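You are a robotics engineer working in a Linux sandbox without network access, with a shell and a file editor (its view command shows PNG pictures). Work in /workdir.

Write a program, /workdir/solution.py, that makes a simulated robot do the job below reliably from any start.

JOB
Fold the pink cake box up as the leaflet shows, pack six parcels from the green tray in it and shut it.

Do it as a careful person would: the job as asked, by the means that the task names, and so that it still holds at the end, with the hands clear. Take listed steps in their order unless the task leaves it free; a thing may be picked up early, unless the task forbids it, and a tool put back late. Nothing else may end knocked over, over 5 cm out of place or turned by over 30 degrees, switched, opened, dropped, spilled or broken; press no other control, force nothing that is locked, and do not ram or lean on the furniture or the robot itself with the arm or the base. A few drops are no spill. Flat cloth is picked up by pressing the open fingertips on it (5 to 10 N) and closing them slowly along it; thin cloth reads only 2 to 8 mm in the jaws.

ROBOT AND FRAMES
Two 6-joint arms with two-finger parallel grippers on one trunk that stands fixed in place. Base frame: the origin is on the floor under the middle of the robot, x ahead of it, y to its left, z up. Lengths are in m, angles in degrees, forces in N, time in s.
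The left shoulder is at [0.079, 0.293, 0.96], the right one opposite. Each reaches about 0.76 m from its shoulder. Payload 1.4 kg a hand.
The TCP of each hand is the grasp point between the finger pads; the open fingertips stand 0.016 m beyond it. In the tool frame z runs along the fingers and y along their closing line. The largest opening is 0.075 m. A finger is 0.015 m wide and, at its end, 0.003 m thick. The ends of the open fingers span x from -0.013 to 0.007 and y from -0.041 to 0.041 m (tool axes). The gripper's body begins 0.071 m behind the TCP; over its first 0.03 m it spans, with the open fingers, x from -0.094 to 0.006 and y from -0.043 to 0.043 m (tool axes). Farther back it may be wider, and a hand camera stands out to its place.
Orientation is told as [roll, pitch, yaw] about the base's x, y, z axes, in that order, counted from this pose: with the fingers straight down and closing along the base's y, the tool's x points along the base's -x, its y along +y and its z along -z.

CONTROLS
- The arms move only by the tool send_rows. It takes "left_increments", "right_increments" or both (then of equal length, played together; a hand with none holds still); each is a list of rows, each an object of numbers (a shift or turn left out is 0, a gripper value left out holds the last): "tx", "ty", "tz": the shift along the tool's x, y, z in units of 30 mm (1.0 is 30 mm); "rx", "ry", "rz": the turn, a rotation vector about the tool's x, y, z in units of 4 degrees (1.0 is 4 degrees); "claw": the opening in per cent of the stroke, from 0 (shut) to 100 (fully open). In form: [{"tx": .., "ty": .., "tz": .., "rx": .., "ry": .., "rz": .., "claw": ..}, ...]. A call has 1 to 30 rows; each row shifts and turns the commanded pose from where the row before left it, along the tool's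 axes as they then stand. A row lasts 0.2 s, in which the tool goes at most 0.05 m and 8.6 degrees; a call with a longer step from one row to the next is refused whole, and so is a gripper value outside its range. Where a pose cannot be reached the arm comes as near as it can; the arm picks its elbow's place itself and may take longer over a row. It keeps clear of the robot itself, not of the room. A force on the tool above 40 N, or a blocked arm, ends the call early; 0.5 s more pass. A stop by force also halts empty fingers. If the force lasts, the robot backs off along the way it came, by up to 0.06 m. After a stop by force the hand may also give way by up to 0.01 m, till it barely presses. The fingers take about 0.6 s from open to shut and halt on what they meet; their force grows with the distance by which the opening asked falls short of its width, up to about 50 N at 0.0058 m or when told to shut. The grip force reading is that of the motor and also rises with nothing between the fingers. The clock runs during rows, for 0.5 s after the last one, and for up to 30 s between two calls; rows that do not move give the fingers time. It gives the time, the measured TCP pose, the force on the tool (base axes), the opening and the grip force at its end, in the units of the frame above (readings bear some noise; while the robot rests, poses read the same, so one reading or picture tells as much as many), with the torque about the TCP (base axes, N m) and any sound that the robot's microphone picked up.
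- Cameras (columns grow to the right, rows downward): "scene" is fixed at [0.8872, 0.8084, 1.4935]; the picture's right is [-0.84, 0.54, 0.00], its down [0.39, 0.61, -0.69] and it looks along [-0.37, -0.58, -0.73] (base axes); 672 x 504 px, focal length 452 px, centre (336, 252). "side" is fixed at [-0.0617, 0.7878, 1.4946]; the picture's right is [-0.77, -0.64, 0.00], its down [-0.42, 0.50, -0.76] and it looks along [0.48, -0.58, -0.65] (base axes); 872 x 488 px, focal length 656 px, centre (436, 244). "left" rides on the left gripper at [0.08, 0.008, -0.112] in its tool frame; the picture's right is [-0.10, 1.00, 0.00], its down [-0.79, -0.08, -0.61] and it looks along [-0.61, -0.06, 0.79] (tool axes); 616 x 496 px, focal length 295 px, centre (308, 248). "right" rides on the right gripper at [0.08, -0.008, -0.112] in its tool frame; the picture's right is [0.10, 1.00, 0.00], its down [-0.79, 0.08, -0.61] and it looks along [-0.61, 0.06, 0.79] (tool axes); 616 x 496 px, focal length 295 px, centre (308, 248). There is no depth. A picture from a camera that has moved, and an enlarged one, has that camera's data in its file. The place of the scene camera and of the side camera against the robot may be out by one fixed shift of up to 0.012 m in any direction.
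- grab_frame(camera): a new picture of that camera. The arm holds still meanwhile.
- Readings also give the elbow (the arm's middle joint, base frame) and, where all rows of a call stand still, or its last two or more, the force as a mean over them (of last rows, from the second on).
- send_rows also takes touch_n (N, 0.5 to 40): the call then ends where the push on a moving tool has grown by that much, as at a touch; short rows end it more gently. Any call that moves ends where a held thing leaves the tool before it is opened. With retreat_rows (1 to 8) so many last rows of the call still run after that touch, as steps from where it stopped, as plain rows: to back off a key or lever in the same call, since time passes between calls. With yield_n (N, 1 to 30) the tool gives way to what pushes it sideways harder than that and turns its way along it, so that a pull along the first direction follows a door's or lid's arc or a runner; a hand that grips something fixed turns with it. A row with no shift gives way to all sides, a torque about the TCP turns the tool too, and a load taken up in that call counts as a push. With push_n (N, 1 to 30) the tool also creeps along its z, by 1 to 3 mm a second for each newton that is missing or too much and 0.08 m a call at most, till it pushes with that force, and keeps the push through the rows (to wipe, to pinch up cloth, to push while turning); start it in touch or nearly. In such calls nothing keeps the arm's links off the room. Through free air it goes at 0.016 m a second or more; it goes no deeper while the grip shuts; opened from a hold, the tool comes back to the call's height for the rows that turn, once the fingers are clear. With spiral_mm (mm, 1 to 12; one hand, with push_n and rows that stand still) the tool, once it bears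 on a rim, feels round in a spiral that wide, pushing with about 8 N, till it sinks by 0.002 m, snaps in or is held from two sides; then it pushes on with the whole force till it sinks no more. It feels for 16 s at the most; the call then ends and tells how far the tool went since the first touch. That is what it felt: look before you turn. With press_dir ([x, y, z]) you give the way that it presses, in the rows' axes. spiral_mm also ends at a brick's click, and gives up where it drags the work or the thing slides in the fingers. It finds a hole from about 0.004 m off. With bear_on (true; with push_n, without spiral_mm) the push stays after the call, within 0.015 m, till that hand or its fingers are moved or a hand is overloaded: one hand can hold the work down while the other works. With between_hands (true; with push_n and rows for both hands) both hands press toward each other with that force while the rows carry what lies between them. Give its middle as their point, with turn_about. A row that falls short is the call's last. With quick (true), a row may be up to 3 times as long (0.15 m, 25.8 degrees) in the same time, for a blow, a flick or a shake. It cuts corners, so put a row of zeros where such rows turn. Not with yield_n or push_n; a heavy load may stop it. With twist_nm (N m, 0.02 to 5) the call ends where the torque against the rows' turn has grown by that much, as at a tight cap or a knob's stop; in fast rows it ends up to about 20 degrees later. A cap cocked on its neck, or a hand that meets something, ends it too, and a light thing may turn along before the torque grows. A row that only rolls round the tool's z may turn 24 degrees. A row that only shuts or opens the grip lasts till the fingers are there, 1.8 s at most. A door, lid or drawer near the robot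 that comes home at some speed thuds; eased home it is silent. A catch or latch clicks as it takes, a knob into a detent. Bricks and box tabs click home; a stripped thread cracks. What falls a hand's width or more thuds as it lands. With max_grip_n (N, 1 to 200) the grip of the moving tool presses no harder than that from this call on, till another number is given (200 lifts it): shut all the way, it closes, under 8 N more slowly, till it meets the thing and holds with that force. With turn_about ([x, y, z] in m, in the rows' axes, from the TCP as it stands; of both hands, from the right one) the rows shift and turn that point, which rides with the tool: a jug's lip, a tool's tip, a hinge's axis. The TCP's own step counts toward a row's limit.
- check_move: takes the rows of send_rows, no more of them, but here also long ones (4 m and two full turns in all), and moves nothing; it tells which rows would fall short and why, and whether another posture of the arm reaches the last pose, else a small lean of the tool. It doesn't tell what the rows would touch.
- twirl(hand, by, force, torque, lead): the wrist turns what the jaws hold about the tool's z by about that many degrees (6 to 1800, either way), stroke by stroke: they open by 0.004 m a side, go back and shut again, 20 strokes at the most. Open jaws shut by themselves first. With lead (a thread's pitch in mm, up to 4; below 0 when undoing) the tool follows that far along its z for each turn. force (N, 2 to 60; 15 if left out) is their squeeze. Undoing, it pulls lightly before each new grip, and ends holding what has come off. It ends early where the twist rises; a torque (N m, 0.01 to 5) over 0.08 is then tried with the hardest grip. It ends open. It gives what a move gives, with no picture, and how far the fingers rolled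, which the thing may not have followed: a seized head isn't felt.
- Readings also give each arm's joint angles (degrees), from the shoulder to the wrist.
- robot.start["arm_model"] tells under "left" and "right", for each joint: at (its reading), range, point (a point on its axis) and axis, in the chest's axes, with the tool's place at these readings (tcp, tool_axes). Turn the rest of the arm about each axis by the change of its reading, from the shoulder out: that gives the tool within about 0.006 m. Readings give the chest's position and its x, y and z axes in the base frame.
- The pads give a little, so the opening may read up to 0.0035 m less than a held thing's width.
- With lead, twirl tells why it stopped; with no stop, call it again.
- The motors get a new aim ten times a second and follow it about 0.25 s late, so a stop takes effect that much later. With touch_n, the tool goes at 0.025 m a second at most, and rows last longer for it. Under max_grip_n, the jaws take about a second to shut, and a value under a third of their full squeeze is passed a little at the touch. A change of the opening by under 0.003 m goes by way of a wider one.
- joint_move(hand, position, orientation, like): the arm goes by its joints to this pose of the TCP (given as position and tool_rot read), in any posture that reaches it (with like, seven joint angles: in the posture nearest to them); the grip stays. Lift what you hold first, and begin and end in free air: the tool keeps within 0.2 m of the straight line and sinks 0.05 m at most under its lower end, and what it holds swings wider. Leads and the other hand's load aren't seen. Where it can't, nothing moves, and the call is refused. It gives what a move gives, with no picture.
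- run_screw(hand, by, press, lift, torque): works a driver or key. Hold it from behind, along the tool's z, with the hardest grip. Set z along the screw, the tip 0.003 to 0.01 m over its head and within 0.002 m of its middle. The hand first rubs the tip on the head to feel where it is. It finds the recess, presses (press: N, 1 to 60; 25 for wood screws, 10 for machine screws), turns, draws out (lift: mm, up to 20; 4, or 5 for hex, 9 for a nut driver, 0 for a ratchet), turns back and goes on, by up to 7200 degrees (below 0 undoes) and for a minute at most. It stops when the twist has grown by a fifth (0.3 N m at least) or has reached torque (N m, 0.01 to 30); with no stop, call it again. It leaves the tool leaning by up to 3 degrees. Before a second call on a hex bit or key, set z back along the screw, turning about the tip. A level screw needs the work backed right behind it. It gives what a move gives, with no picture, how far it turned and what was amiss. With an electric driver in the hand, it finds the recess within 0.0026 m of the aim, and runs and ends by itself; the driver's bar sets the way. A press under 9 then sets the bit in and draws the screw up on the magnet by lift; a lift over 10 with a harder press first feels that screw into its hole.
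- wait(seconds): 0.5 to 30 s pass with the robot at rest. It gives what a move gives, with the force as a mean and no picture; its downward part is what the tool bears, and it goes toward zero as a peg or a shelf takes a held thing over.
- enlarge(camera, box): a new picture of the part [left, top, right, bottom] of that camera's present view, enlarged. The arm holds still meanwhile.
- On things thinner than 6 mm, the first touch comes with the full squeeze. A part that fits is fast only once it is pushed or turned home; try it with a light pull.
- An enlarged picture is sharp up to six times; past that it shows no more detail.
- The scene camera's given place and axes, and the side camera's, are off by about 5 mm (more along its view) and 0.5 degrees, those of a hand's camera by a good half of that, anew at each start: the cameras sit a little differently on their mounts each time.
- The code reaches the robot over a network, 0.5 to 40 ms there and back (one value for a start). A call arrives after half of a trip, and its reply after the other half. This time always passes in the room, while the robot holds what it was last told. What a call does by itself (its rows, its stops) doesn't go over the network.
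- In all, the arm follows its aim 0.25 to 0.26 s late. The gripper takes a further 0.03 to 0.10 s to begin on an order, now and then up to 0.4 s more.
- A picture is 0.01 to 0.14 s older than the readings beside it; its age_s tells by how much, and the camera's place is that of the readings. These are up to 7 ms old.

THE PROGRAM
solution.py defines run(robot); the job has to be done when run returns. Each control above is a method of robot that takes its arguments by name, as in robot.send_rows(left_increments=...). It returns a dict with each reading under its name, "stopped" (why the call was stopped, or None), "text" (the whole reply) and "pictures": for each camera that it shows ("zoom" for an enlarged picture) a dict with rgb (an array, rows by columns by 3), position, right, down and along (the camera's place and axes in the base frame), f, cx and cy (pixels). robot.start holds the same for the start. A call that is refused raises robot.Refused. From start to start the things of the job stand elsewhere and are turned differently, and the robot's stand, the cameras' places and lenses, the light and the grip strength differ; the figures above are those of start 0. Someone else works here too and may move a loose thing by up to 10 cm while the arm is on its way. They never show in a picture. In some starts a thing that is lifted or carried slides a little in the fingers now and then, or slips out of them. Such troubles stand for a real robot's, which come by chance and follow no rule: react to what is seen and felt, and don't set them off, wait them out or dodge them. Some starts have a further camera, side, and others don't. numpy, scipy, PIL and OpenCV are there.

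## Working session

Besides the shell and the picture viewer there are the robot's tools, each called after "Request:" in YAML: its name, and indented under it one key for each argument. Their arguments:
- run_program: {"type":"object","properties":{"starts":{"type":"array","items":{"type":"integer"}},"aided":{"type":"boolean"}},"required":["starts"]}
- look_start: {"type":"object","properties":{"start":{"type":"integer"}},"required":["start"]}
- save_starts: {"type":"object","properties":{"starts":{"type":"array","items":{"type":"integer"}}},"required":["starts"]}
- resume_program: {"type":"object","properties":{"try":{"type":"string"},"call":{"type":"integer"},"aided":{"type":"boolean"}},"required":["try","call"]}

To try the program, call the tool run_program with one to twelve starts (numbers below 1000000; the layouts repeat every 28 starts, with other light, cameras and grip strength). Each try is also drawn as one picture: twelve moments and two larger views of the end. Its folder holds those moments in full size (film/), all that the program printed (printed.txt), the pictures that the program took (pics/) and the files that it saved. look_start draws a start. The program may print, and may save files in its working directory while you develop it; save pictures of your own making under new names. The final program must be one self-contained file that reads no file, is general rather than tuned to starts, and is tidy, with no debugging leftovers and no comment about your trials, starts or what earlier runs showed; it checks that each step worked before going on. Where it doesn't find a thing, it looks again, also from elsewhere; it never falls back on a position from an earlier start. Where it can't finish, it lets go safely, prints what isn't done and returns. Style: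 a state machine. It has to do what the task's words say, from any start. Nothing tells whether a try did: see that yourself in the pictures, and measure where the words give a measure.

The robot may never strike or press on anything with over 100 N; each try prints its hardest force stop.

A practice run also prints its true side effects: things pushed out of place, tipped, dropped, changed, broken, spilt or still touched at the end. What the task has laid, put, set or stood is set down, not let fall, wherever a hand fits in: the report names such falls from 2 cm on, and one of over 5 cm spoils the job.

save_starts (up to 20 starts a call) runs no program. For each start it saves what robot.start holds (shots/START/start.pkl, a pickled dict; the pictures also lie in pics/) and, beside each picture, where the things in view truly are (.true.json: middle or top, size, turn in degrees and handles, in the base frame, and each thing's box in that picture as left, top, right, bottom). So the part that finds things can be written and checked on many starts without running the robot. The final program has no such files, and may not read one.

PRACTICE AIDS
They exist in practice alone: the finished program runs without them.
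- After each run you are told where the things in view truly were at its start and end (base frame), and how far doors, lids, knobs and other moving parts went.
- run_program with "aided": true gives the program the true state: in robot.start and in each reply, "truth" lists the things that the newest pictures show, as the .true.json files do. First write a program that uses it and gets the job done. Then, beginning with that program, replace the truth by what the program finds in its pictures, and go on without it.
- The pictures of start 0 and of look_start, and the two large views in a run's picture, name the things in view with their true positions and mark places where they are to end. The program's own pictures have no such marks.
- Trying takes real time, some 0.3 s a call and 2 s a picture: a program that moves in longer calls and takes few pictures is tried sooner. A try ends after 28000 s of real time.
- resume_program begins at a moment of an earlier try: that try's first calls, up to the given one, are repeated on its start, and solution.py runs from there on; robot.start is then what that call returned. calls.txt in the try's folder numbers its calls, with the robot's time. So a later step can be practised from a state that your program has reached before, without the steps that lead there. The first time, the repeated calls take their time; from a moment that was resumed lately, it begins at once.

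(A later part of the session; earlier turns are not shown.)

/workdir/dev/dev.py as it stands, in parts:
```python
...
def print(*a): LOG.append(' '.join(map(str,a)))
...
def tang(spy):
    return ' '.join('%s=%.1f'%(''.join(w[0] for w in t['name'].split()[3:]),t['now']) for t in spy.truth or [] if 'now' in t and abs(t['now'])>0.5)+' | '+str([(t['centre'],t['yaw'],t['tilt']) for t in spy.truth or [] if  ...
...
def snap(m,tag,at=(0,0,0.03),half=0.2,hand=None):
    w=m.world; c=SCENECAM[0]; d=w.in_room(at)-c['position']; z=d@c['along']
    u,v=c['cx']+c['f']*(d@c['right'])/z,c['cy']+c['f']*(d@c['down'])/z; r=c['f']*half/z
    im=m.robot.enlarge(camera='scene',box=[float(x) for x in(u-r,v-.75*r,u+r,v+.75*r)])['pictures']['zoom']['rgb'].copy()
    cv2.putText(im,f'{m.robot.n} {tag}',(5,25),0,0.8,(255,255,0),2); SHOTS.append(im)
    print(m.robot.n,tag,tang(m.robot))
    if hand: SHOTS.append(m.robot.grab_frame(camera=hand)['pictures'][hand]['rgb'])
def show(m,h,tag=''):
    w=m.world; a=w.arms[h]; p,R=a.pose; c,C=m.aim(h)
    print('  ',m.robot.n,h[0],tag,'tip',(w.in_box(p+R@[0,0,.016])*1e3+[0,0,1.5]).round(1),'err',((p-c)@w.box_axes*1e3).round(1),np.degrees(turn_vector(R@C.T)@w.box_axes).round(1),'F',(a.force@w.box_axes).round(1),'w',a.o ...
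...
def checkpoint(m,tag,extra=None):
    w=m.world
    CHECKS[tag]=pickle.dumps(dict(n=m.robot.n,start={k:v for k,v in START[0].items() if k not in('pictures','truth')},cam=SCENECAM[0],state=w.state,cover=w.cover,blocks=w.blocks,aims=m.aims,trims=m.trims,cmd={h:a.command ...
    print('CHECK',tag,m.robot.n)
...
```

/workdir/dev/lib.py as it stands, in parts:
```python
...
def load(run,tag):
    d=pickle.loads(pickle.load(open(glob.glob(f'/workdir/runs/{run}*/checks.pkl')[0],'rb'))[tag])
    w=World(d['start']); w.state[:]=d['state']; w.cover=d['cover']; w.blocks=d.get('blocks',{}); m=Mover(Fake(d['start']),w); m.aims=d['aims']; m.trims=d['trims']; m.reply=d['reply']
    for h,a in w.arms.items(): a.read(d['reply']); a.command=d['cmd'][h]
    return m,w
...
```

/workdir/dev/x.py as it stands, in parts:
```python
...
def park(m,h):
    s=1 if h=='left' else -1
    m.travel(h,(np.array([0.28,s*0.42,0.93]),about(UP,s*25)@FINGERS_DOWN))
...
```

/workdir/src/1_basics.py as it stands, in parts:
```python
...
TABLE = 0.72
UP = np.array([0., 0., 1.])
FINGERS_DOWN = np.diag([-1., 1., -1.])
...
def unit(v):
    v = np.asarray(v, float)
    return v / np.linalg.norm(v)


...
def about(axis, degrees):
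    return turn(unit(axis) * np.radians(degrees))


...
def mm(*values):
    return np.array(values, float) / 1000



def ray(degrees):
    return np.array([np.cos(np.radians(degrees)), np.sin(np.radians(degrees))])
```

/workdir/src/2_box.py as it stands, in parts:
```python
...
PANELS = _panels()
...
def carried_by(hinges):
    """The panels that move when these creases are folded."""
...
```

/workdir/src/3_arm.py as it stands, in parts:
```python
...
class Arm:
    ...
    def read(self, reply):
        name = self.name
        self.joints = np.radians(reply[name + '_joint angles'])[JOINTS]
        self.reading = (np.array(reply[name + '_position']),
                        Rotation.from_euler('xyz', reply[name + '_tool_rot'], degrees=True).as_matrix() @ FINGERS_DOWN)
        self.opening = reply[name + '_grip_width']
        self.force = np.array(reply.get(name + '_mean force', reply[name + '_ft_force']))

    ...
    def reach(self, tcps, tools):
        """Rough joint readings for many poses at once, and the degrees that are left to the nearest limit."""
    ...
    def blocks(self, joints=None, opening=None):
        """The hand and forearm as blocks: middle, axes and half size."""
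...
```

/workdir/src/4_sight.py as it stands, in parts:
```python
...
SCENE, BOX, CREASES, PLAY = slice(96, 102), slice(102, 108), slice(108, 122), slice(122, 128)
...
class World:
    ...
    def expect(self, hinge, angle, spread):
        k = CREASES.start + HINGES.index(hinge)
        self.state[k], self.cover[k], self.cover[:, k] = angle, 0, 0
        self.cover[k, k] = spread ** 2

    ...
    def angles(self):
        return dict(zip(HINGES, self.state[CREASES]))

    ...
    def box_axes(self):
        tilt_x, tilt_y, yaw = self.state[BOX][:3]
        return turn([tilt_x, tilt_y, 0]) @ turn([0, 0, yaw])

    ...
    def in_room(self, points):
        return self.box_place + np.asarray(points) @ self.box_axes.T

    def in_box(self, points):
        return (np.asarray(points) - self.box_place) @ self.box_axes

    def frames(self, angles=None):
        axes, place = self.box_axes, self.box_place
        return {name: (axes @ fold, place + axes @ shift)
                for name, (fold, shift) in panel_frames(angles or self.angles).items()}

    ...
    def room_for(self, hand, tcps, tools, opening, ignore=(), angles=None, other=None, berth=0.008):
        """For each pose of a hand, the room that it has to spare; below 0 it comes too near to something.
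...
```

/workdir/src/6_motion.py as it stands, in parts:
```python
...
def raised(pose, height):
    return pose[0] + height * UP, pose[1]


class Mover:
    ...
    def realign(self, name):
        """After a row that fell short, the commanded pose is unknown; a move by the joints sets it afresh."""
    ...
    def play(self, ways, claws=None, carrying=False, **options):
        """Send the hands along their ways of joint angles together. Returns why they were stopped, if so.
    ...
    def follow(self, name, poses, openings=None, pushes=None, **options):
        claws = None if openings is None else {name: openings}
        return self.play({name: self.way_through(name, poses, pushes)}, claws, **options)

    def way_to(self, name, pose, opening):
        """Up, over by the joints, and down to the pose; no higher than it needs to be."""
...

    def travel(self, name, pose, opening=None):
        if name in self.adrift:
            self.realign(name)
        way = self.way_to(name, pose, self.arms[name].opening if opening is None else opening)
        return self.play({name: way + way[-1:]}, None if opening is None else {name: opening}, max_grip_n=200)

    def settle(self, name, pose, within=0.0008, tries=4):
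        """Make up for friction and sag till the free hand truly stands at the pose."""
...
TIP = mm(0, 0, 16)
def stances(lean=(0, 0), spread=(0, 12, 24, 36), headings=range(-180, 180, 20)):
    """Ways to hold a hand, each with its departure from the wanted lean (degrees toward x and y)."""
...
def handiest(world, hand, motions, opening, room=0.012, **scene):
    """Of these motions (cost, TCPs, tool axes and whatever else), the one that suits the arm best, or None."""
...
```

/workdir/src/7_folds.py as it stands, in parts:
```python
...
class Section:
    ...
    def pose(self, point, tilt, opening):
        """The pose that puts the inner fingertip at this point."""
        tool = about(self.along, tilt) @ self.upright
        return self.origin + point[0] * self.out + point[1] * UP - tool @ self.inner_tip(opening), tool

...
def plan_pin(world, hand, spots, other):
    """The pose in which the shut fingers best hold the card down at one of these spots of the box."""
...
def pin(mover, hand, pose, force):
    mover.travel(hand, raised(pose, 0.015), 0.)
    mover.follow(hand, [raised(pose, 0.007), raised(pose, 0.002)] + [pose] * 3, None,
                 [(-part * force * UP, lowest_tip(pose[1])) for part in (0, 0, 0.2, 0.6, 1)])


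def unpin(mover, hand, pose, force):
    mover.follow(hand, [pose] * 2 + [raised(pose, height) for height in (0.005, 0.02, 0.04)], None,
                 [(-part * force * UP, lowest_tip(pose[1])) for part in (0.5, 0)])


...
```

View /workdir/start0/pics/000_scene.png

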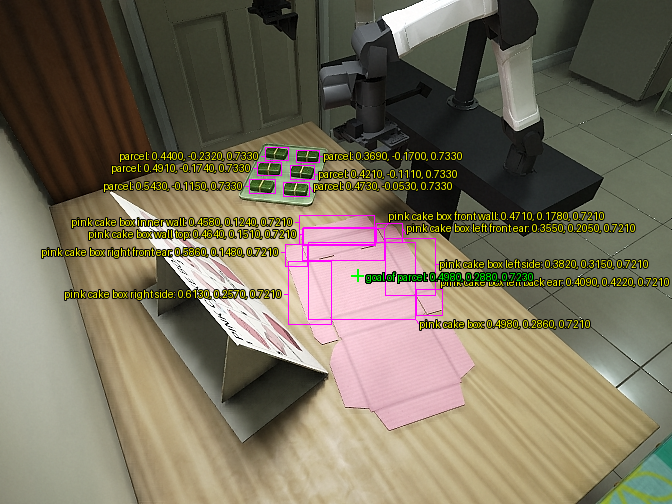

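```bash
cd /workdir && cp -r src bak/src_0520
python3 - <<'E'
import re
s=open('src/6_motion.py').read()
s=s.replace("""    def travel(self, name, pose, opening=None):
        if name in self.adrift:
            self.realign(name)
        way = self.way_to(name, pose, self.arms[name].opening if opening is None else opening)
        return self.play({name: way + way[-1:]}, None if opening is None else {name: opening}, max_grip_n=200)
""","""    def travel(self, name, pose, opening=None, **options):
        if name in self.adrift:
            self.realign(name)
        way = self.way_to(name, pose, self.arms[name].opening if opening is None else opening)
        if opening is None:
            return self.play({name: way + way[-1:]}, **options)
        return self.play({name: way + way[-1:]}, {name: opening}, max_grip_n=200)
""")
open('src/6_motion.py','w').write(s)
E
cat > src/8_lid.py <<'E'


# ---------------------------------------------------------------- the lid
def backed(pose, distance):
    return pose[0] - distance * pose[1][:, 2], pose[1]


def tuck_grip(world, angle, offset, pitch, flip):
    """The pose in which the jaws hold the edge of the tuck while the back wall stands at this angle."""
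    fold, shift = world.frames({**world.angles, 'back': angle, 'lid': 0})['tuck']
    across, outward, face = fold.T
    tool = about(face, pitch) @ np.column_stack([-flip * across, -flip * face, -outward])
    return fold @ mm(offset, 320, 0) + shift - tool @ TIP, tool


def plan_tuck_lift(world):
    """The grip on the tuck with which to lift the lid off the table, and the angle that it gets to."""
    for end in (42, 34):
        motions = [(0.2 * abs(grip[1]), *map(np.array, zip(*(tuck_grip(world, angle, *grip) for angle in (0, end / 2, end)))), grip)
                   for grip in product((0, -35), range(-10, 41, 10), (1, -1))]
        motions = [motion for motion in motions
                   if world.room_for('left', motion[1][:1], motion[2][:1], 0.02, ['tuck'], other=[]) > 0]
        if motions and (motion := handiest(world, 'left', motions, 0.004, 0, ignore=carried_by(['back']), other=[])):
            return motion[3], end
    return None


def lift_lid(mover, grip, end):
    way = [tuck_grip(mover.world, angle, *grip) for angle in np.linspace(mover.world.angles['back'], end, 10)]
    rest = 0.565 * (end - 13.5)
    back = [tuck_grip(mover.world, angle, *grip) for angle in np.linspace(end, rest, 6)]
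    mover.travel('left', backed(way[0], 0.04), 0.026)
    mover.settle('left', backed(way[0], 0.035), 0.0015, 2)
    mover.follow('left', [backed(way[0], distance) for distance in (0.022, 0.01, 0, 0)])
    mover.follow('left', way[:1] * 3, 0.)
    mover.follow('left', way + way[-1:] * 10); print(tang(mover.robot))
    mover.follow('left', back + back[-1:]); print(tang(mover.robot))
    mover.follow('left', back[-1:] * 3 + [backed(back[-1], distance) for distance in (0.01, 0.03, 0.05)], 0.024)
    mover.world.expect('back', rest, 4)


def behind_lid(world, back, lid, inset, gap=0.0045):
    """The point off the lid's outer face, so far in from its end."""
    fold, shift = world.frames({'back': back, 'lid': lid})['lid']
    return fold @ [0, 0.298 - inset, -gap] + shift


def raising_points(world):
    """The way of a fingertip that comes in under the end of the lid and pushes the back wall upright."""
    start = world.angles['back'] + 0.77 * world.angles['lid'] - 9
    points = [behind_lid(world, start + 9, 0, -0.05), behind_lid(world, start, 0, -0.03), behind_lid(world, start, 0, -0.005)]
    return points + [behind_lid(world, angle, 0, np.interp(angle, [50, 90], [0.018, 0.03]))
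                     for angle in np.linspace(start, 92, int((92 - start) / 5) + 1)]


def shutting_points(world):
    """From there on, the fingertip slides toward the lid's crease at first, which holds the box down."""
    return [behind_lid(world, 90, angle, np.interp(angle, [0, 35, 75], [0.03, 0.046, 0.03])) for angle in np.r_[8:70:6, 72:91:3]]


def plan_push(world, points, **scene):
    """The handiest poses in which the shut fingers, coming from behind the lid, pass through these points."""
    lean = -32 * world.box_axes[:2, 1] + 12 * unit(world.box_place - world.arms['left'].points[0])[:2]
    points, some = np.array(points), np.linspace(0, len(points) - 1, 7).round().astype(int)
    motions = [(0.4 * cost, points[some] - tool @ TIP, [tool] * len(some)) for cost, tool in stances(lean, (0, 10, 20))]
    motion = handiest(world, 'left', motions, 0, 0.003, ignore=list(PANELS), **scene)
    return motion and [(point - motion[2][0] @ TIP, motion[2][0]) for point in points]


def raise_back(mover):
    world, arm = mover.world, mover.arms['left']
    grip, end = plan_tuck_lift(world)
    swept = [block for angle in (0, end / 2, end) for block in arm.blocks(arm.reach(*tuck_grip(world, angle, *grip))[0], 0.03)]
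    lid = [(shift + fold @ mm(0, 217, 20), fold, mm(92, 81, 22)) for fold, shift in [world.frames({'back': 95})['lid']]]
    anchor = plan_pin(world, 'right', [mm(x, y, 0) for y in (0, -25) for x in (0, -40, 40)], swept + lid)
    print(grip, end, world.in_box(anchor[0]).round(3), anchor[1][:, 2].round(2))
    pin(mover, 'right', anchor, 14)
    lift_lid(mover, grip, end); print(tang(mover.robot))
    poses = plan_push(world, raising_points(world)); print(poses[0][1].T.round(2).tolist())
    mover.travel('left', poses[0], 0.)
    for part in np.array_split(np.arange(1, len(poses)), 4):
        mover.follow('left', [poses[k] for k in part]); print(tang(mover.robot))
    mover.rest(8); print(tang(mover.robot))
    mover.follow('left', poses[:7:-1]); print(tang(mover.robot))
    world.expect('back', 52, 6)
    unpin(mover, 'right', anchor, 14)
E
cat > src/9_parcels.py <<'E'


# ---------------------------------------------------------------- the parcels
PARCEL = mm(64, 36, 19)
PADS = mm(0, 0, 9)
SPOTS = [mm(x, y, 0) for y in (43, -27) for x in (54, 0, -54)]


def parcel_block(place, yaw):
    return np.array([*place[:2], TABLE + 0.0035 + PARCEL[2] / 2]), about(UP, yaw), PARCEL / 2


def handiest_hold(world, hand, place, yaw, pitch, rolls, opening):
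    """The best pose with the jaws across a parcel that lies so, and the hand pitched along it; with its cost."""
    motions = []
    for heading, roll in product((yaw, yaw + 180), rolls):
        tool = about(UP, heading) @ about([1, 0, 0], roll) @ about([0, 1, 0], -pitch) @ FINGERS_DOWN
        tcp = np.r_[place[:2], TABLE + 0.0145 + 0.02 * abs(ray(roll)[1])] - tool @ PADS
        motions.append((0.6 * abs(roll), [tcp, tcp + 0.07 * UP], [tool] * 2))
    motion = handiest(world, hand, motions, opening, 0.004, other=[])
    if motion:
        slack = world.arms[hand].reach(np.array(motion[1]), np.array(motion[2]))[1].min()
        return motion[0] + max(15 - slack, 0) + 0.1 * abs(pitch), pitch, (motion[1][0], motion[2][0])
    return None


def plan_carry(world, hand, parcel, goal):
    """The poses in which a hand takes up a parcel and sets it down, or None; the parcel may pivot a little."""
    pitches = range(-24, 61, 12)
    takes = [hold for pitch in pitches if (hold := handiest_hold(world, hand, *parcel, pitch, (0, 10, -10, 20, -20), 0.056))]
    puts = [hold for pitch in pitches if (hold := handiest_hold(world, hand, *goal, pitch, (0, 10, -10, 20, -20), 0.044))]
    pairs = [(take[0] + put[0] + 0.5 * abs(take[1] - put[1]), take[2], put[2])
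             for take, put in product(takes, puts) if abs(take[1] - put[1]) < 30]
    return min(pairs, key=lambda pair: pair[0])[1:] if pairs else None


def carry(mover, hand, take, put):
    mover.travel(hand, raised(take, 0.035), 0.058)
    mover.settle(hand, raised(take, 0.03), 0.0015, 2)
    mover.follow(hand, [raised(take, height) for height in (0.018, 0.008, 0, 0)])
    mover.grip(hand, 0., max_grip_n=20); show(mover, hand, 'grip')
    mover.follow(hand, [raised(take, height) for height in (0.005, 0.02, 0.04, 0.065)], carrying=True)
    mover.travel(hand, raised(put, 0.065), carrying=True)
    mover.follow(hand, [raised(put, height) for height in (0.05, 0.035, 0.025, 0.025)], carrying=True)
    mover.settle(hand, raised(put, 0.025), 0.0015, 2)
    mover.follow(hand, [raised(put, height) for height in (0.015, 0.007, 0.001, -0.002, -0.002)], carrying=True); show(mover, hand, 'put')
    mover.grip(hand, 0.046, max_grip_n=200)
    mover.follow(hand, [raised(put, height) for height in (0.005, 0.02, 0.04, 0.065)])
E
cat > dev/e20.py <<'E'
def ptruth(m): return [(np.array(t['centre']),t['yaw']) for t in m.robot.truth or [] if t['name']=='parcel']
def experiment(m,extra):
    w=m.world
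    P=[(np.array([x-.004,y]),a) for x,y,a in ((.474,-.32,89),(.481,-.227,82),(.396,-.315,84),(.403,-.221,91),(.318,-.309,88),(.325,-.215,83))]
    if extra is None:
        raise_back(m); park(m,'left'); checkpoint(m,'back',1); snap(m,'back',at=(0,.05,.05))
        for k,p in enumerate(P): w.blocks[k]=parcel_block(*p)
        for k,spot in zip((1,3,5,0,2,4),SPOTS):
            del w.blocks[k]; goal=(w.in_room(spot),np.degrees(w.state[BOX][2])+90); t=time.time()
            take,put=plan_carry(w,'right',P[k],goal); print(k,take[1][:,2],put[1][:,2],round(time.time()-t,1))
            carry(m,'right',take,put); w.blocks[k]=parcel_block(*goal)
        park(m,'right'); snap(m,'packed',at=(0,.05,.05)); print([((w.in_box(c)*1e3).round().tolist(),y) for c,y in ptruth(m)]); checkpoint(m,'packed',2)
    n=len(raising_points(w)); poses=plan_push(w,raising_points(w)+shutting_points(w)); print(poses[0][1].T.round(2).tolist())
    m.travel('left',poses[0],0.)
    for part in np.array_split(np.arange(1,len(poses)),9):
        m.follow('left',[poses[k] for k in part]); print(part[-1]-n,tang(m.robot))
    snap(m,'down',half=.15)
    m.follow('left',poses[-1:]*8,None,[(-6*UP,TIP)]); show(m,'left'); m.rest(8); print(tang(m.robot))
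    m.follow('left',[raised(poses[-1],z) for z in (0,.005,.01,.02,.04,.07,.1,.13)]); m.rest(2); snap(m,'off',half=.15)
E
cat > dev/t1.py <<'E'
exec(open('/workdir/dev/lib.py').read())
m,w=load('058','tuck'); print(w.angles)
t=time.time(); print(plan_tuck_lift(w),time.time()-t)
w.expect('back',16,3); t=time.time(); p=plan_push(w,raising_points(w)); print(p[0],time.time()-t)
w.expect('back',52,3); t=time.time(); p=plan_push(w,raising_points(w)+shutting_points(w)); print(p[0],time.time()-t)
for spot in SPOTS:
    t=time.time(); r=plan_carry(w,'right',(np.array([.474,-.32]),89),(w.in_room(spot),91)); print(r and (r[0][1][:,2],r[1][1][:,2]),time.time()-t)
E
python3 dev/t1.py; ./b e20 058_start18 tuck
```

```text
{'front': np.float64(89.39718967709723), 'rim': np.float64(84.00151347136408), 'inner': np.float64(95.54810174407284), 'back': np.float64(-0.03846712279782356), 'lid': np.float64(0.0038864836882564298), 'tuck': np.float64(91.87393174140372), 'far': np.float64(89.65958626052607), 'far front ear': np.float64(88.6838403972478), 'far back ear': np.float64(89.49161628456726), 'far wing': np.float64(85.02378386456867), 'near': np.float64(87.01106123299452), 'near front ear': np.float64(88.97291184562252), 'near back ear': np.float64(89.07108802318486), 'near wing': np.float64(86.57400530429989)}
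((-35, 0, 1), 42) 0.050345420837402344
(array([0.41, 0.51, 0.8 ]), array([[-0.53, -0.83,  0.18],
       [-0.8 ,  0.41, -0.43],
       [ 0.28, -0.37, -0.88]])) 0.017991304397583008
(array([0.41, 0.42, 0.94]), array([[-0.24, -0.92,  0.3 ],
       [-0.88,  0.08, -0.47],
       [ 0.41, -0.37, -0.83]])) 0.020519018173217773
None 0.17138266563415527
None 0.18325257301330566
None 0.19319438934326172
None 0.18106746673583984
None 0.18606805801391602
None 0.2015697956085205
resume call 488
```

```bash
cd /workdir && cat > dev/t1.py <<'E'
exec(open('/workdir/dev/lib.py').read())
m,w=load('058','tuck'); w.expect('back',52,3)
for goal in [(np.array([.474,-.32]),89)]+[(w.in_room(s),91) for s in SPOTS]:
  print(goal)
  for pitch in range(0,61,12):
    o=[]
    for heading, roll in product((goal[1], goal[1] + 180), (0,20,-20)):
        tool = about(UP, heading) @ about([1, 0, 0], roll) @ about([0, 1, 0], -pitch) @ FINGERS_DOWN
        tcp = np.r_[goal[0][:2], TABLE + 0.0145 + 0.02 * abs(ray(roll)[1])] - tool @ PADS
        T=np.array([tcp,tcp+.07*UP]);R=np.array([tool]*2)
        o.append('%4.0f/%3.0f'%(w.arms['right'].reach(T,R)[1].min(),1e3*w.room_for('right',T,R,.044,other=[]).min()))
    print(pitch,*o)
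E
python3 dev/t1.py
```

```text
(array([ 0.47, -0.32]), 89)
0   31/-17    2/-18   32/-18   37/-17   38/-18    2/-18
12   26/-18    1/-19   26/-19   32/-18   32/-19    1/-19
24   20/-18   -2/-20   20/-20   26/-18   26/-20    0/-20
36   14/-19   -6/-20   12/-20   20/-19   19/-20   -2/-20
48    5/-19  -12/-20    1/-20   11/-19    8/-20   -7/-20
60   -8/-33  -22/-31  -16/-31   -0/-33   -7/-31  -14/-31
(array([0.47, 0.21, 0.72]), 91)
0   -8/ -8   -8/-11   -8/ -9  -18/  2  -21/  4  -13/-10
12   -8/-10   -8/ -7   -8/  3  -21/-10  -27/-11  -17/-11
24   -8/ -2   -8/ -5   -8/  2  -25/-11  -34/-11  -24/-11
36   -8/ -9   -8/-11   17/-11  -30/-11  -42/-11  -32/-11
48   -8/-11   -8/-11   40/-11  -36/-11  -51/-11  -39/-11
60   29/-33   -8/-31   48/-31  -43/-33  -61/-31  -47/-31
(array([0.42, 0.21, 0.72]), 91)
0   -8/ -4   -8/-10   -8/ -9  -22/  5  -25/  4  -16/  4
12   -8/  4   -8/ -8   -8/ -7  -25/-10  -31/-11  -17/-11
24   -8/  4   -8/  2   10/  1  -29/-11  -38/-11  -25/-11
36   -8/ -9   -8/-11   41/-11  -33/-11  -46/-11  -32/-11
48   36/-11   -8/-11   56/-11  -39/-11  -55/-11  -40/-11
60   50/-33   32/-31   55/-31  -45/-33  -61/-31  -48/-31
(array([0.37, 0.2 , 0.72]), 91)
0   -8/-10   -8/ -8   -8/-11  -26/  3  -30/-11  -20/  4
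12   -8/ -9   -8/  3   -8/ -8  -29/-10  -36/-11  -20/-11
24   -8/ -0   -8/  2   34/ -5  -33/-11  -43/-11  -25/-11
36   34/ -9   -8/-11   55/-11  -37/-11  -51/-11  -33/-11
48   54/-11   32/-11   61/-11  -42/-11  -59/-11  -40/-11
60   54/-33   42/-31   50/-31  -47/-33  -58/-31  -48/-31
(array([0.48, 0.14, 0.72]), 91)
0   -8/  1   -9/ -4   -8/  4  -13/ -1  -16/ -6  -11/ -5
12   -8/  0   -8/ -6   -8/  3  -17/ -0  -22/  3  -18/ -6
24   -8/ -2   -8/ -5   30/  2  -21/ -2  -29/  2  -25/-10
36    6/ -5   -8/ -7   49/ -3  -26/-10  -38/-11  -32/-11
48   36/ -7   -8/ -9   58/-10  -33/-11  -48/-11  -39/-11
60   43/-33   25/-31   53/-31  -42/-33  -58/-31  -47/-31
(array([0.42, 0.14, 0.72]), 91)
0   -8/  5   -9/  4   -8/  4  -17/ -1  -20/ -6  -11/ -6
12   -8/  4   -8/  3   25/  3  -20/  4  -27/  3  -18/  3
24   11/  4   -8/  2   49/  2  -25/  4  -34/  2  -25/  2
36   41/  3   -8/ -5   64/ -3  -30/-10  -43/-11  -32/-11
48   55/ -6   30/-10   65/-10  -36/-11  -52/-11  -40/-11
60   46/-33   35/-31   51/-31  -44/-33  -61/-31  -47/-31
(array([0.37, 0.13, 0.72]), 91)
0   -8/  3   -8/  4    4/ -5  -22/ -1  -26/ -5  -15/ -6
12   -1/  1   -8/  3   43/ -5  -25/  2  -32/ -5  -18/  3
24   40/ -0   -8/  2   62/ -5  -29/  0  -40/-11  -26/  2
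36   59/ -4   31/ -5   66/ -7  -34/-10  -48/-11  -33/-11
48   57/ -8   43/-10   57/ -8  -39/-11  -56/-11  -40/-11
60   49/-33   38/-31   42/-31  -45/-33  -60/-31  -48/-31
```

```bash
cd /workdir && python3 - <<'E'
s=open('src/9_parcels.py').read()
a=s.index('def handiest_hold'); b=s.index('def carry')
s=s[:a]+'''def handiest_hold(world, hand, place, yaw, pitch, shift, opening):
    """The best pose with the jaws across a parcel that lies so, off its middle by a shift; with its cost."""
    motions = []
    for heading, roll in product((yaw, yaw + 180), (0, 10, -10, 20, -20)):
        tool = about(UP, heading) @ about([1, 0, 0], roll) @ about([0, 1, 0], -pitch) @ FINGERS_DOWN
        tcp = np.r_[place[:2] - shift * ray(heading), TABLE + 0.0145 + 0.02 * abs(ray(roll)[1])] - tool @ PADS
        motions.append((0.6 * abs(roll), [tcp, tcp + 0.07 * UP], [tool] * 2))
    motion = handiest(world, hand, motions, opening, 0.004, other=[])
    if motion:
        slack = world.arms[hand].reach(np.array(motion[1]), np.array(motion[2]))[1].min()
        return motion[0] + max(15 - slack, 0) + 0.1 * abs(pitch), pitch, (motion[1][0], motion[2][0])
    return None


def plan_carry(world, hand, parcel, goal):
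    """The poses in which a hand takes up a parcel and sets it down, or None; the parcel may pivot a little."""
    for shift in (0, 0.018):
        takes, puts = ([hold for pitch in range(-24, 49, 12) if (hold := handiest_hold(world, hand, *lie, pitch, shift, opening))]
                       for lie, opening in ((parcel, 0.056), (goal, 0.044)))
        pairs = [(take[0] + put[0] + 0.5 * abs(take[1] - put[1]), take[2], put[2])
                 for take, put in product(takes, puts) if abs(take[1] - put[1]) < 30]
        if pairs:
            return min(pairs, key=lambda pair: pair[0])[1:]
    return None


'''+s[b:]
open('src/9_parcels.py','w').write(s)
s=open('dev/e20.py').read()
s=s.replace("""        for k,p in enumerate(P)""","""        w.blocks.clear()
        for k,p in enumerate(P)""").replace("""take,put=plan_carry(w,'right',P[k],goal); print(k,take[1][:,2],put[1][:,2],round(time.time()-t,1))
            carry(m,'right',take,put); w.blocks[k]=parcel_block(*goal)""","""plan=plan_carry(w,'right',P[k],goal); print(k,plan and (plan[0][1][:,2],plan[1][1][:,2]))
            if plan: carry(m,'right',*plan)
            else:
                relay=(w.in_room(mm(0,-190,0)),goal[1]-30); carry(m,'right',*plan_carry(w,'right',P[k],relay)); park(m,'right')
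                carry(m,'left',*plan_carry(w,'left',relay,goal)); park(m,'left')
            w.blocks[k]=parcel_block(*goal)""")
open('dev/e20.py','w').write(s)
E
cat > dev/t1.py <<'E'
exec(open('/workdir/dev/lib.py').read())
m,w=load('058','tuck'); w.expect('back',52,3); print(w.blocks); w.blocks.clear()
P=[(np.array([x-.004,y]),a) for x,y,a in ((.474,-.32,89),(.481,-.227,82),(.396,-.315,84),(.403,-.221,91),(.318,-.309,88),(.325,-.215,83))]
for k,p in enumerate(P): w.blocks[k]=parcel_block(*p)
for k,spot in zip((1,3,5,0,2,4),SPOTS):
    del w.blocks[k]; goal=(w.in_room(spot),91)
    t=time.time(); r=plan_carry(w,'right',P[k],goal); print(r and (r[0][1][:,2],r[1][1][:,2],w.in_box(r[1][0])),time.time()-t)
    if not r:
        relay=(w.in_room(mm(0,-190,0)),61); print(bool(plan_carry(w,'right',P[k],relay)),bool(plan_carry(w,'left',relay,goal)))
    w.blocks[k]=parcel_block(*goal)
E
python3 dev/t1.py; ./b e20 058_start18 tuck
```

```text
{'tray': (array([ 0.4 , -0.27,  0.72]), array([[ 0.07, -1.  ,  0.  ],
       [ 1.  ,  0.07,  0.  ],
       [ 0.  ,  0.  ,  1.  ]]), array([0.1 , 0.13, 0.03]))}
None 0.13701438903808594
True True
(array([-0.01,  0.41, -0.91]), array([ 0.31,  0.41, -0.86]), array([-0.  ,  0.04,  0.03])) 0.07893705368041992
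None 0.18815279006958008
True True
(array([-0.01, -0.59, -0.81]), array([ 0.13,  0.59, -0.8 ]), array([ 0.05, -0.03,  0.02])) 0.07738971710205078
(array([ 0.06,  0.58, -0.81]), array([-0.01,  0.59, -0.81]), array([-0.  , -0.03,  0.02])) 0.0842735767364502
(array([-0.01, -0.41, -0.91]), array([-0.17,  0.4 , -0.9 ]), array([-0.05, -0.03,  0.02])) 0.09041118621826172
resume call 488
```

Request:
resume_program:
  try: "058_start18"
  call: 488
  aided: true

```text
start 18: the program ran to its end; ended at 1195 s after 126 calls; force stops 0; side effects: none; picture: runs/059_start18/film.png
truly, at the start (base frame, m): pink cake box middle [0.433, 0.112, 0.721], turned 5.0 degrees; parcel middle [0.474, -0.32, 0.733], turned 89.0 degrees; pink cake box inside top [0.433, 0.114, 0.723], turned 5.0 degrees; parcel middle [0.481, -0.227, 0.733], turned 82.0 degrees; parcel middle [0.396, -0.315, 0.733], turned 84.0 degrees; parcel middle [0.403, -0.221, 0.733], turned 91.0 degrees; parcel middle [0.318, -0.309, 0.733], turned 88.0 degrees; parcel middle [0.325, -0.215, 0.733], turned 83.0 degrees; pink cake box left front ear middle [0.324, -0.01, 0.721], turned to -0.0 degrees (shut 90.0, open 0.0); pink cake box left side middle [0.315, 0.102, 0.721], turned to 0.0 degrees (shut 90.0, open 0.0); pink cake box front wall middle [0.443, 0.001, 0.721], turned to -0.0 degrees (shut 90.0, open 0.0); pink cake box wall top middle [0.445, -0.026, 0.721], turned to -0.0 degrees (shut 90.0, open 0.0); pink cake box inner wall middle [0.448, -0.054, 0.721], turned to -0.0 degrees (shut 90.0, open 0.0); pink cake box left back ear middle [0.305, 0.212, 0.721], turned to 0.0 degrees (shut 90.0, open 0.0); green tray middle [0.399, -0.268, 0.726], turned 86.0 degrees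; pink cake box back wall middle [0.424, 0.223, 0.721], turned to -0.0 degrees (shut 90.0, open 0.0)
truly, at the end (base frame, m): pink cake box middle [0.428, 0.162, 0.721], turned 1.0 degrees; parcel middle [0.481, 0.207, 0.732], turned -88.0 degrees; pink cake box inside top [0.428, 0.163, 0.723], turned 1.0 degrees; parcel middle [0.432, 0.207, 0.732], turned 92.0 degrees; parcel middle [0.374, 0.198, 0.732], turned 91.0 degrees; parcel middle [0.487, 0.13, 0.732], turned -90.0 degrees; parcel middle [0.43, 0.134, 0.732], turned 92.0 degrees; parcel middle [0.378, -0.301, 0.733], turned 88.0 degrees; pink cake box wall top middle [0.43, 0.078, 0.771], turned to 83.6 degrees (shut 90.0, open 0.0); pink cake box inner wall middle [0.43, 0.082, 0.747], turned to 95.5 degrees (shut 90.0, open 0.0); pink cake box front wall middle [0.43, 0.075, 0.746], turned to 89.4 degrees (shut 90.0, open 0.0); pink cake box left front ear middle [0.364, 0.077, 0.747], turned to 89.6 degrees (shut 90.0, open 0.0); pink cake box right front ear middle [0.495, 0.08, 0.746], turned to 89.6 degrees (shut 90.0, open 0.0); pink cake box left side middle [0.333, 0.16, 0.746], turned to 88.9 degrees (shut 90.0, open 0.0); pink cake box right side middle [0.522, 0.164, 0.746], turned to 90.6 degrees (shut 90.0, open 0.0); pink cake box left back ear middle [0.359, 0.244, 0.746], turned to 88.4 degrees (shut 90.0, open 0.0)
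truly, parts that move: pink cake box left front ear turns from 90 (shut) to 0 (open) degrees: -0 at the start, -0 to 89.6 on the way, 89.6 at the end; pink cake box left side turns from 90 (shut) to 0 (open) degrees: 0 at the start, 0 to 88.9 on the way, 88.9 at the end; pink cake box front wall turns from 90 (shut) to 0 (open) degrees: -0 at the start, -0 to 89.5 on the way, 89.4 at the end; pink cake box wall top turns from 90 (shut) to 0 (open) degrees: -0 at the start, -0 to 83.6 on the way, 83.6 at the end; pink cake box inner wall turns from 90 (shut) to 0 (open) degrees: -0 at the start, -0 to 95.6 on the way, 95.5 at the end; pink cake box left back ear turns from 90 (shut) to 0 (open) degrees: 0 at the start, 0 to 88.7 on the way, 88.4 at the end; pink cake box back wall turns from 90 (shut) to 0 (open) degrees: -0 at the start, -0.2 to 7.6 on the way, 7.6 at the end; pink cake box right side turns from 90 (shut) to 0 (open) degrees: 90.9 at the start, 90.6 to 90.9 on the way, 90.6 at the end
```

```bash
cd /workdir && W=260 ./p
```

```text
/workdir/runs/059_start18
(-35, 0, 1) 42 [ 0.   -0.03  0.02] [ 0.08  0.48 -0.87]
lf=89.1 iw=95.6 wt=83.5 lfe=89.6 rs=90.8 l=14.5 llw=88.2 ls=88.9 | [([0.428, 0.161, 0.721], 1.0, 0)]
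lf=92.2 iw=95.6 wt=83.5 lfe=89.6 l=2.2 rs=90.8 llw=88.2 ls=88.9 | [([0.427, 0.162, 0.721], 1.0, 0)]
iw=95.6 wt=83.6 lfe=89.6 rs=90.8 lf=92.1 ls=88.9 llw=88.2 rbe=88.0 | [([0.427, 0.162, 0.721], 1.0, 0)]
[[-0.53, -0.8, 0.28], [-0.83, 0.41, -0.37], [0.18, -0.43, -0.88]]
lf=125.8 iw=95.6 wt=83.6 l=-1.2 lfe=89.6 rs=90.7 ls=88.9 llw=88.2 | [([0.427, 0.161, 0.721], 1.0, 0)]
iw=95.5 wt=83.6 lfe=89.6 rs=90.7 ls=88.9 lf=94.2 l=-1.1 rbe=88.0 | [([0.427, 0.161, 0.721], 1.0, 0)]
iw=95.5 wt=83.6 lfe=89.6 rs=90.7 ls=88.9 rbe=88.0 lbe=88.4 bw=7.5 | [([0.427, 0.161, 0.721], 1.0, 0)]
iw=95.5 wt=83.6 lfe=89.6 rs=90.7 ls=88.9 rbe=88.0 lbe=88.4 bw=7.5 | [([0.427, 0.161, 0.721], 1.0, 0)]
iw=95.5 wt=83.6 lfe=89.6 rs=90.7 ls=88.9 rbe=88.0 lbe=88.4 bw=7.5 | [([0.427, 0.161, 0.721], 1.0, 0)]
iw=95.5 wt=83.6 lf=94.1 lfe=89.6 rs=90.7 ls=88.9 l=-1.2 llw=88.2 | [([0.427, 0.161, 0.721], 1.0, 0)]
CHECK back 506
507 back wt=83.6 iw=95.5 fw=89.4 rfe=89.6 lfe=89.6 rs=90.7 ls=88.9 rbe=88.0 | [([0.427, 0.161, 0.721], 1.0, 0)]
1 None
   511 r grip tip [  44.  -392.1    8.3] err [ 0.4 -0.1  0.9] [ 0.4  0.2 -0.2] F [-1.6 -0.3  1.6] w 0.0353 19.0
   516 r put tip [  -0.4 -189.5    5.1] err [-0.3  0.4 -0.4] [0.4 0.4 0.4] F [-4.4 -3.8  1.4] w 0.0353 19.3
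   524 l grip tip [   1.8 -190.6    7.6] err [ 1.9 -0.6  0.1] [ 0.1  0.3 -0.6] F [-2.1  1.3  1.4] w 0.0353 18.7
   530 l put tip [53.3 44.  10. ] err [-0.5  0.9  4.5] [ 0.2  0.6 -0.1] F [-2.6  0.4  5.8] w 0.0353 19.0
3 (array([-0.01,  0.41, -0.91]), array([ 0.3 ,  0.42, -0.86]))
   537 r grip tip [ -31.9 -382.     7.3] err [ 2.1 -1.  -0.6] [-0.6  0.  -0.2] F [-0.7 -0.2  1.5] w 0.0356 20.2
   543 r put tip [ 2.3 45.4 13.9] err [ 0.2 -0.4  0.5] [-0.1  0.3  0.5] F [-2.1 -2.5  3.3] w 0.0356 20.2
5 (array([ 0.05,  0.4 , -0.91]), array([-0.01,  0.41, -0.91]))
   550 r grip tip [-111.6 -390.5    8.1] err [ 2.6 -0.   0.2] [-0.6 -0.1  0.2] F [-0.1 -0.4  1.1] w 0.0356 19.5
   556 r put tip [-55.5  26.    9.4] err [-1.4 -1.9  3.2] [-0.   0.2 -0. ] F [-5.1 -5.2  3.5] w 0.0356 20.1
0 (array([-0.01, -0.59, -0.81]), array([ 0.12,  0.59, -0.8 ]))
   563 r grip tip [  32.5 -489.4    7.7] err [-1.2 -0.5 -1. ] [0.1 0.2 0.3] F [0.2 0.2 1.9] w 0.0356 20.2
   570 r put tip [ 54.4 -22.4  11.1] err [-0.6  0.6  0.8] [-0.6  0.3 -0.4] F [-0.  -0.4  1.4] w 0.0356 20.1
2 (array([ 0.06,  0.58, -0.81]), array([-0.02,  0.59, -0.81]))
   576 r grip tip [ -41.7 -473.1    8. ] err [ 1.7  0.4 -0.7] [-0.6  0.3  0. ] F [-0.6  0.2  0.9] w 0.0356 20.3
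   581 r put tip [  0.5 -21.6   7.8] err [0.6 1.3 0.9] [0.2 0.4 0.2] F [-4.  -4.9  3.7] w 0.0356 20.1
4 (array([-0.01, -0.41, -0.91]), array([-0.01,  0.41, -0.91]))
   589 r grip tip [-120.9 -471.7    7. ] err [ 1.   0.2 -1. ] [0.5 0.2 0.2] F [-0.7 -0.2  0.8] w 0.0 18.7
   594 r put tip [-52.4 -24.2   6.9] err [1.6 0.  0.8] [-0.2  0.1 -0.6] F [0.3 0.2 1.5] w 0.0 18.4
598 packed llw=88.2 lf=94.1 l=-1.4 lbe=88.4 rlw=86.5 bw=7.6 ls=88.9 | [([0.428, 0.162, 0.721], 1.0, 0)]
[([61.0, 42.0, 11.0], -88.0), ([12.0, 43.0, 11.0], 92.0), ([-47.0, 36.0, 11.0], 91.0), ([64.0, -35.0, 10.0], -90.0), ([7.0, -30.0, 10.0], 92.0), ([-57.0, -463.0, 11.0], 88.0)]
CHECK packed 598
[[-0.24, -0.88, 0.41], [-0.92, 0.08, -0.37], [0.3, -0.47, -0.83]]
-9 lf=94.1 l=-1.4 llw=88.2 rlw=86.5 bw=7.6 lbe=88.4 rbe=88.0 ls=88.9 | [([0.428, 0.162, 0.721], 1.0, 0)]
-5 l=-1.4 llw=88.2 rlw=86.5 lbe=88.4 bw=7.6 lf=94.1 rbe=88.0 ls=88.9 | [([0.428, 0.162, 0.721], 1.0, 0)]
-1 lbe=88.4 rbe=88.0 bw=7.6 ls=88.9 rs=90.6 l=-1.4 llw=88.2 rlw=86.5 | [([0.428, 0.162, 0.721], 1.0, 0)]
2 lbe=88.4 rbe=88.0 bw=7.6 ls=88.9 wt=83.6 rs=90.6 iw=95.5 fw=89.4 | [([0.428, 0.162, 0.721], 1.0, 0)]
5 wt=83.6 lbe=88.4 ls=88.9 rbe=88.0 rs=90.6 iw=95.5 fw=89.4 bw=7.6 | [([0.428, 0.162, 0.721], 1.0, 0)]
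8 wt=83.6 iw=95.5 fw=89.4 ls=88.9 lfe=89.6 rs=90.6 rfe=89.6 lbe=88.4 | [([0.428, 0.162, 0.721], 1.0, 0)]
11 wt=83.6 iw=95.5 fw=89.4 lfe=89.6 rfe=89.6 ls=88.9 rs=90.6 lbe=88.4 | [([0.428, 0.162, 0.721], 1.0, 0)]
14 wt=83.6 iw=95.5 fw=89.4 lfe=89.6 rfe=89.6 ls=88.9 rs=90.6 lbe=88.4 | [([0.428, 0.162, 0.721], 1.0, 0)]
17 wt=83.6 iw=95.5 fw=89.4 lfe=89.6 rfe=89.6 ls=88.9 rs=90.6 lbe=88.4 | [([0.428, 0.162, 0.721], 1.0, 0)]
609 down wt=83.6 iw=95.5 fw=89.4 lfe=89.6 rfe=89.6 ls=88.9 rs=90.6 lbe=88.4 | [([0.428, 0.162, 0.721], 1.0, 0)]
   610 l  tip [ -5.4 -38.9  48.8] err [ 2.1 -0.9  4.3] [-0.3 -0.7 -1.1] F [-0.1  0.3  1.3] w 0.0 40.3
wt=83.6 iw=95.5 fw=89.4 lfe=89.6 rfe=89.6 ls=88.9 rs=90.6 lbe=88.4 | [([0.428, 0.162, 0.721], 1.0, 0)]
614 off wt=83.6 iw=95.5 fw=89.4 lfe=89.6 rfe=89.6 ls=88.9 rs=90.6 lbe=88.4 | [([0.428, 0.162, 0.721], 1.0, 0)]
```

View /workdir/pics/shots0.png

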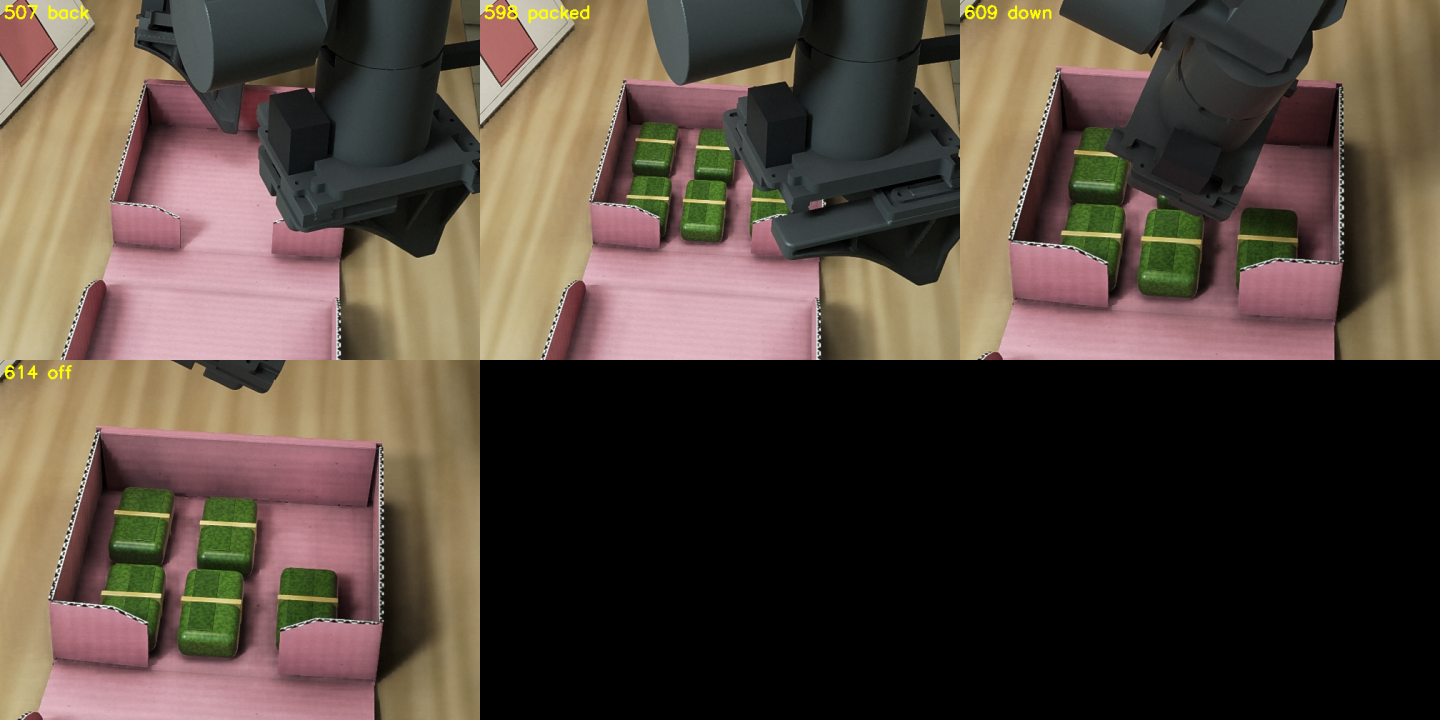

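```bash
cd /workdir
python3 - <<'E'
s=open('src/8_lid.py').read()
s=s.replace("""def backed(""","""LID_FLEX = 12


def backed(""")
s=s.replace("""def tuck_grip(world, angle, offset, pitch, flip):
    \"\"\"The pose in which the jaws hold the edge of the tuck while the back wall stands at this angle.\"\"\"
    fold, shift = world.frames({**world.angles, 'back': angle, 'lid': 0})['tuck']""","""def tuck_grip(world, angle, rest, offset, pitch, flip):
    \"\"\"The pose in which the jaws hold the edge of the tuck while the back wall is bent from its rest to this angle.\"\"\"
    fold, shift = world.frames({**world.angles, 'back': angle, 'lid': min(0.8 * (angle - rest), LID_FLEX)})['tuck']""")
s=s.replace("for end in (42, 34):","start = world.angles['back']\n    for end in (46, 40, 35):").replace("tuck_grip(world, angle, *grip) for angle in (0, end / 2, end)))), grip)","tuck_grip(world, angle, start, *grip) for angle in (start, end / 2, end)))), grip)")
s=s.replace("""    way = [tuck_grip(mover.world, angle, *grip) for angle in np.linspace(mover.world.angles['back'], end, 10)]
    rest = 0.565 * (end - 13.5)
    back = [tuck_grip(mover.world, angle, *grip) for angle in np.linspace(end, rest, 6)]""","""    start, rest = mover.world.angles['back'], 0.6 * (end - 12)
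    way = [tuck_grip(mover.world, angle, start, *grip) for angle in np.linspace(start, end, 14)]
    back = [tuck_grip(mover.world, angle, rest, *grip) for angle in np.linspace(end, rest, 9)]""").replace("way + way[-1:] * 10","way + way[-1:] * 16")
s=s.replace("arm.reach(*tuck_grip(world, angle, *grip))","arm.reach(*tuck_grip(world, angle, 0, *grip))").replace("world.frames({'back': 95})","world.frames({'back': 92, 'lid': 14})")
a=s.index("    start = world.angles['back'] + 0.77"); b=s.index("def plan_push")
s=s[:a]+'''    rest = world.angles['back'] + 0.77 * world.angles['lid']
    low = max(rest - 11, 3.5)
    points = [behind_lid(world, angle, 0, inset) for angle, inset in ((rest, -0.05), (low, -0.03), (low, -0.005), (low, 0.012))]
    return points + [behind_lid(world, angle, np.clip(0.5 * (angle - rest), 0, LID_FLEX), np.interp(angle, [rest, 90], [0.018, 0.03]))
                     for angle in np.linspace(low, 91, int((91 - low) / 4.5) + 1)[1:]]


def shutting_points(world):
    """From there on, the fingertip slides toward the lid's crease at first, which holds the box down."""
    return [behind_lid(world, 90, angle, np.interp(angle, [12, 40, 75], [0.03, 0.046, 0.03])) for angle in np.r_[18:70:6, 72:91:3]]


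'''+s[b:]
s=s.replace("poses[:7:-1]","poses[:8:-1]")
open('src/8_lid.py','w').write(s)
s=open('dev/e20.py').read()
s=s.replace("carry(m,'right',*plan)\n","""
                carry(m,'right',*plan)
""").replace("if plan: \n","if plan:\n")
s=s.replace("zip((1,3,5,0,2,4),SPOTS)","zip((1,3,5,0,2),SPOTS)")
open('dev/e20.py','w').write(s)
E
cat > dev/t1.py <<'E'
exec(open('/workdir/dev/lib.py').read())
m,w=load('058','tuck'); print(plan_tuck_lift(w))
w.expect('back',18,3); print(plan_push(w,raising_points(w))[0])
E
python3 dev/t1.py; ./b e20 058_start18 tuck
```

```text
((0, 10, 1), 46)
(array([0.41, 0.51, 0.81]), array([[-0.53, -0.83,  0.18],
       [-0.8 ,  0.41, -0.43],
       [ 0.28, -0.37, -0.88]]))
resume call 488
```

Request:
resume_program:
  try: "058_start18"
  call: 488
  aided: true

```text
start 18: the program ran to its end; ended at 1106 s after 77 calls; force stops 0; side effects: parcel was let fall 4 cm into its place; picture: runs/060_start18/film.png
truly, at the start (base frame, m): pink cake box middle [0.433, 0.112, 0.721], turned 5.0 degrees; parcel middle [0.474, -0.32, 0.733], turned 89.0 degrees; pink cake box inside top [0.433, 0.114, 0.723], turned 5.0 degrees; parcel middle [0.481, -0.227, 0.733], turned 82.0 degrees; parcel middle [0.396, -0.315, 0.733], turned 84.0 degrees; parcel middle [0.403, -0.221, 0.733], turned 91.0 degrees; parcel middle [0.318, -0.309, 0.733], turned 88.0 degrees; parcel middle [0.325, -0.215, 0.733], turned 83.0 degrees; pink cake box left front ear middle [0.324, -0.01, 0.721], turned to -0.0 degrees (shut 90.0, open 0.0); pink cake box left side middle [0.315, 0.102, 0.721], turned to 0.0 degrees (shut 90.0, open 0.0); pink cake box front wall middle [0.443, 0.001, 0.721], turned to -0.0 degrees (shut 90.0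, open 0.0); pink cake box wall top middle [0.445, -0.026, 0.721], turned to -0.0 degrees (shut 90.0, open 0.0); pink cake box inner wall middle [0.448, -0.054, 0.721], turned to -0.0 degrees (shut 90.0, open 0.0); pink cake box left back ear middle [0.305, 0.212, 0.721], turned to 0.0 degrees (shut 90.0, open 0.0); green tray middle [0.399, -0.268, 0.726], turned 86.0 degrees; pink cake box back wall middle [0.424, 0.223, 0.721], turned to -0.0 degrees (shut 90.0, open 0.0)
truly, at the end (base frame, m): pink cake box middle [0.428, 0.163, 0.721], turned 0.0 degrees; parcel middle [0.481, 0.204, 0.732], turned -89.0 degrees; pink cake box inside top [0.428, 0.165, 0.723], turned 0.0 degrees; parcel middle [0.435, 0.208, 0.732], turned 91.0 degrees; parcel middle [0.374, 0.201, 0.732], turned 91.0 degrees; parcel middle [0.48, -0.32, 0.733], turned 89.0 degrees; parcel middle [0.319, -0.309, 0.733], turned 88.0 degrees; parcel middle [0.396, -0.315, 0.733], turned 84.0 degrees; green tray middle [0.4, -0.268, 0.726], turned 86.0 degrees; pink cake box left lid wing middle [0.337, 0.339, 0.823], turned to 88.2 degrees (shut 90.0, open 0.0); pink cake box lid flap middle [0.427, 0.397, 0.874], turned to 92.5 degrees (shut 90.0, open 0.0); pink cake box lid middle [0.427, 0.349, 0.807], turned to -0.2 degrees (shut 90.0, open 0.0); pink cake box left back ear middle [0.36, 0.246, 0.747], turned to 89.6 degrees (shut 90.0, open 0.0); pink cake box right lid wing middle [0.519, 0.339, 0.823], turned to 86.5 degrees (shut 90.0, open 0.0); pink cake box back wall middle [0.428, 0.268, 0.738], turned to 40.8 degrees (shut 90.0, open 0.0); pink cake box left side middle [0.333, 0.163, 0.746], turned to 88.9 degrees (shut 90.0, open 0.0)
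truly, parts that move: pink cake box left front ear turns from 90 (shut) to 0 (open) degrees: -0 at the start, -0 to 89.6 on the way, 89.6 at the end; pink cake box left side turns from 90 (shut) to 0 (open) degrees: 0 at the start, 0 to 88.9 on the way, 88.9 at the end; pink cake box front wall turns from 90 (shut) to 0 (open) degrees: -0 at the start, -0 to 89.4 on the way, 89.4 at the end; pink cake box wall top turns from 90 (shut) to 0 (open) degrees: -0 at the start, -0 to 83.6 on the way, 83.6 at the end; pink cake box inner wall turns from 90 (shut) to 0 (open) degrees: -0 at the start, -0 to 95.6 on the way, 95.5 at the end; pink cake box left back ear turns from 90 (shut) to 0 (open) degrees: 0 at the start, 0 to 89.6 on the way, 89.6 at the end; pink cake box back wall turns from 90 (shut) to 0 (open) degrees: -0 at the start, -0 to 41 on the way, 40.8 at the end; pink cake box left lid wing turns from 90 (shut) to 0 (open) degrees: 88.2 at the start, 88.2 to 88.2 on the way, 88.2 at the end
```

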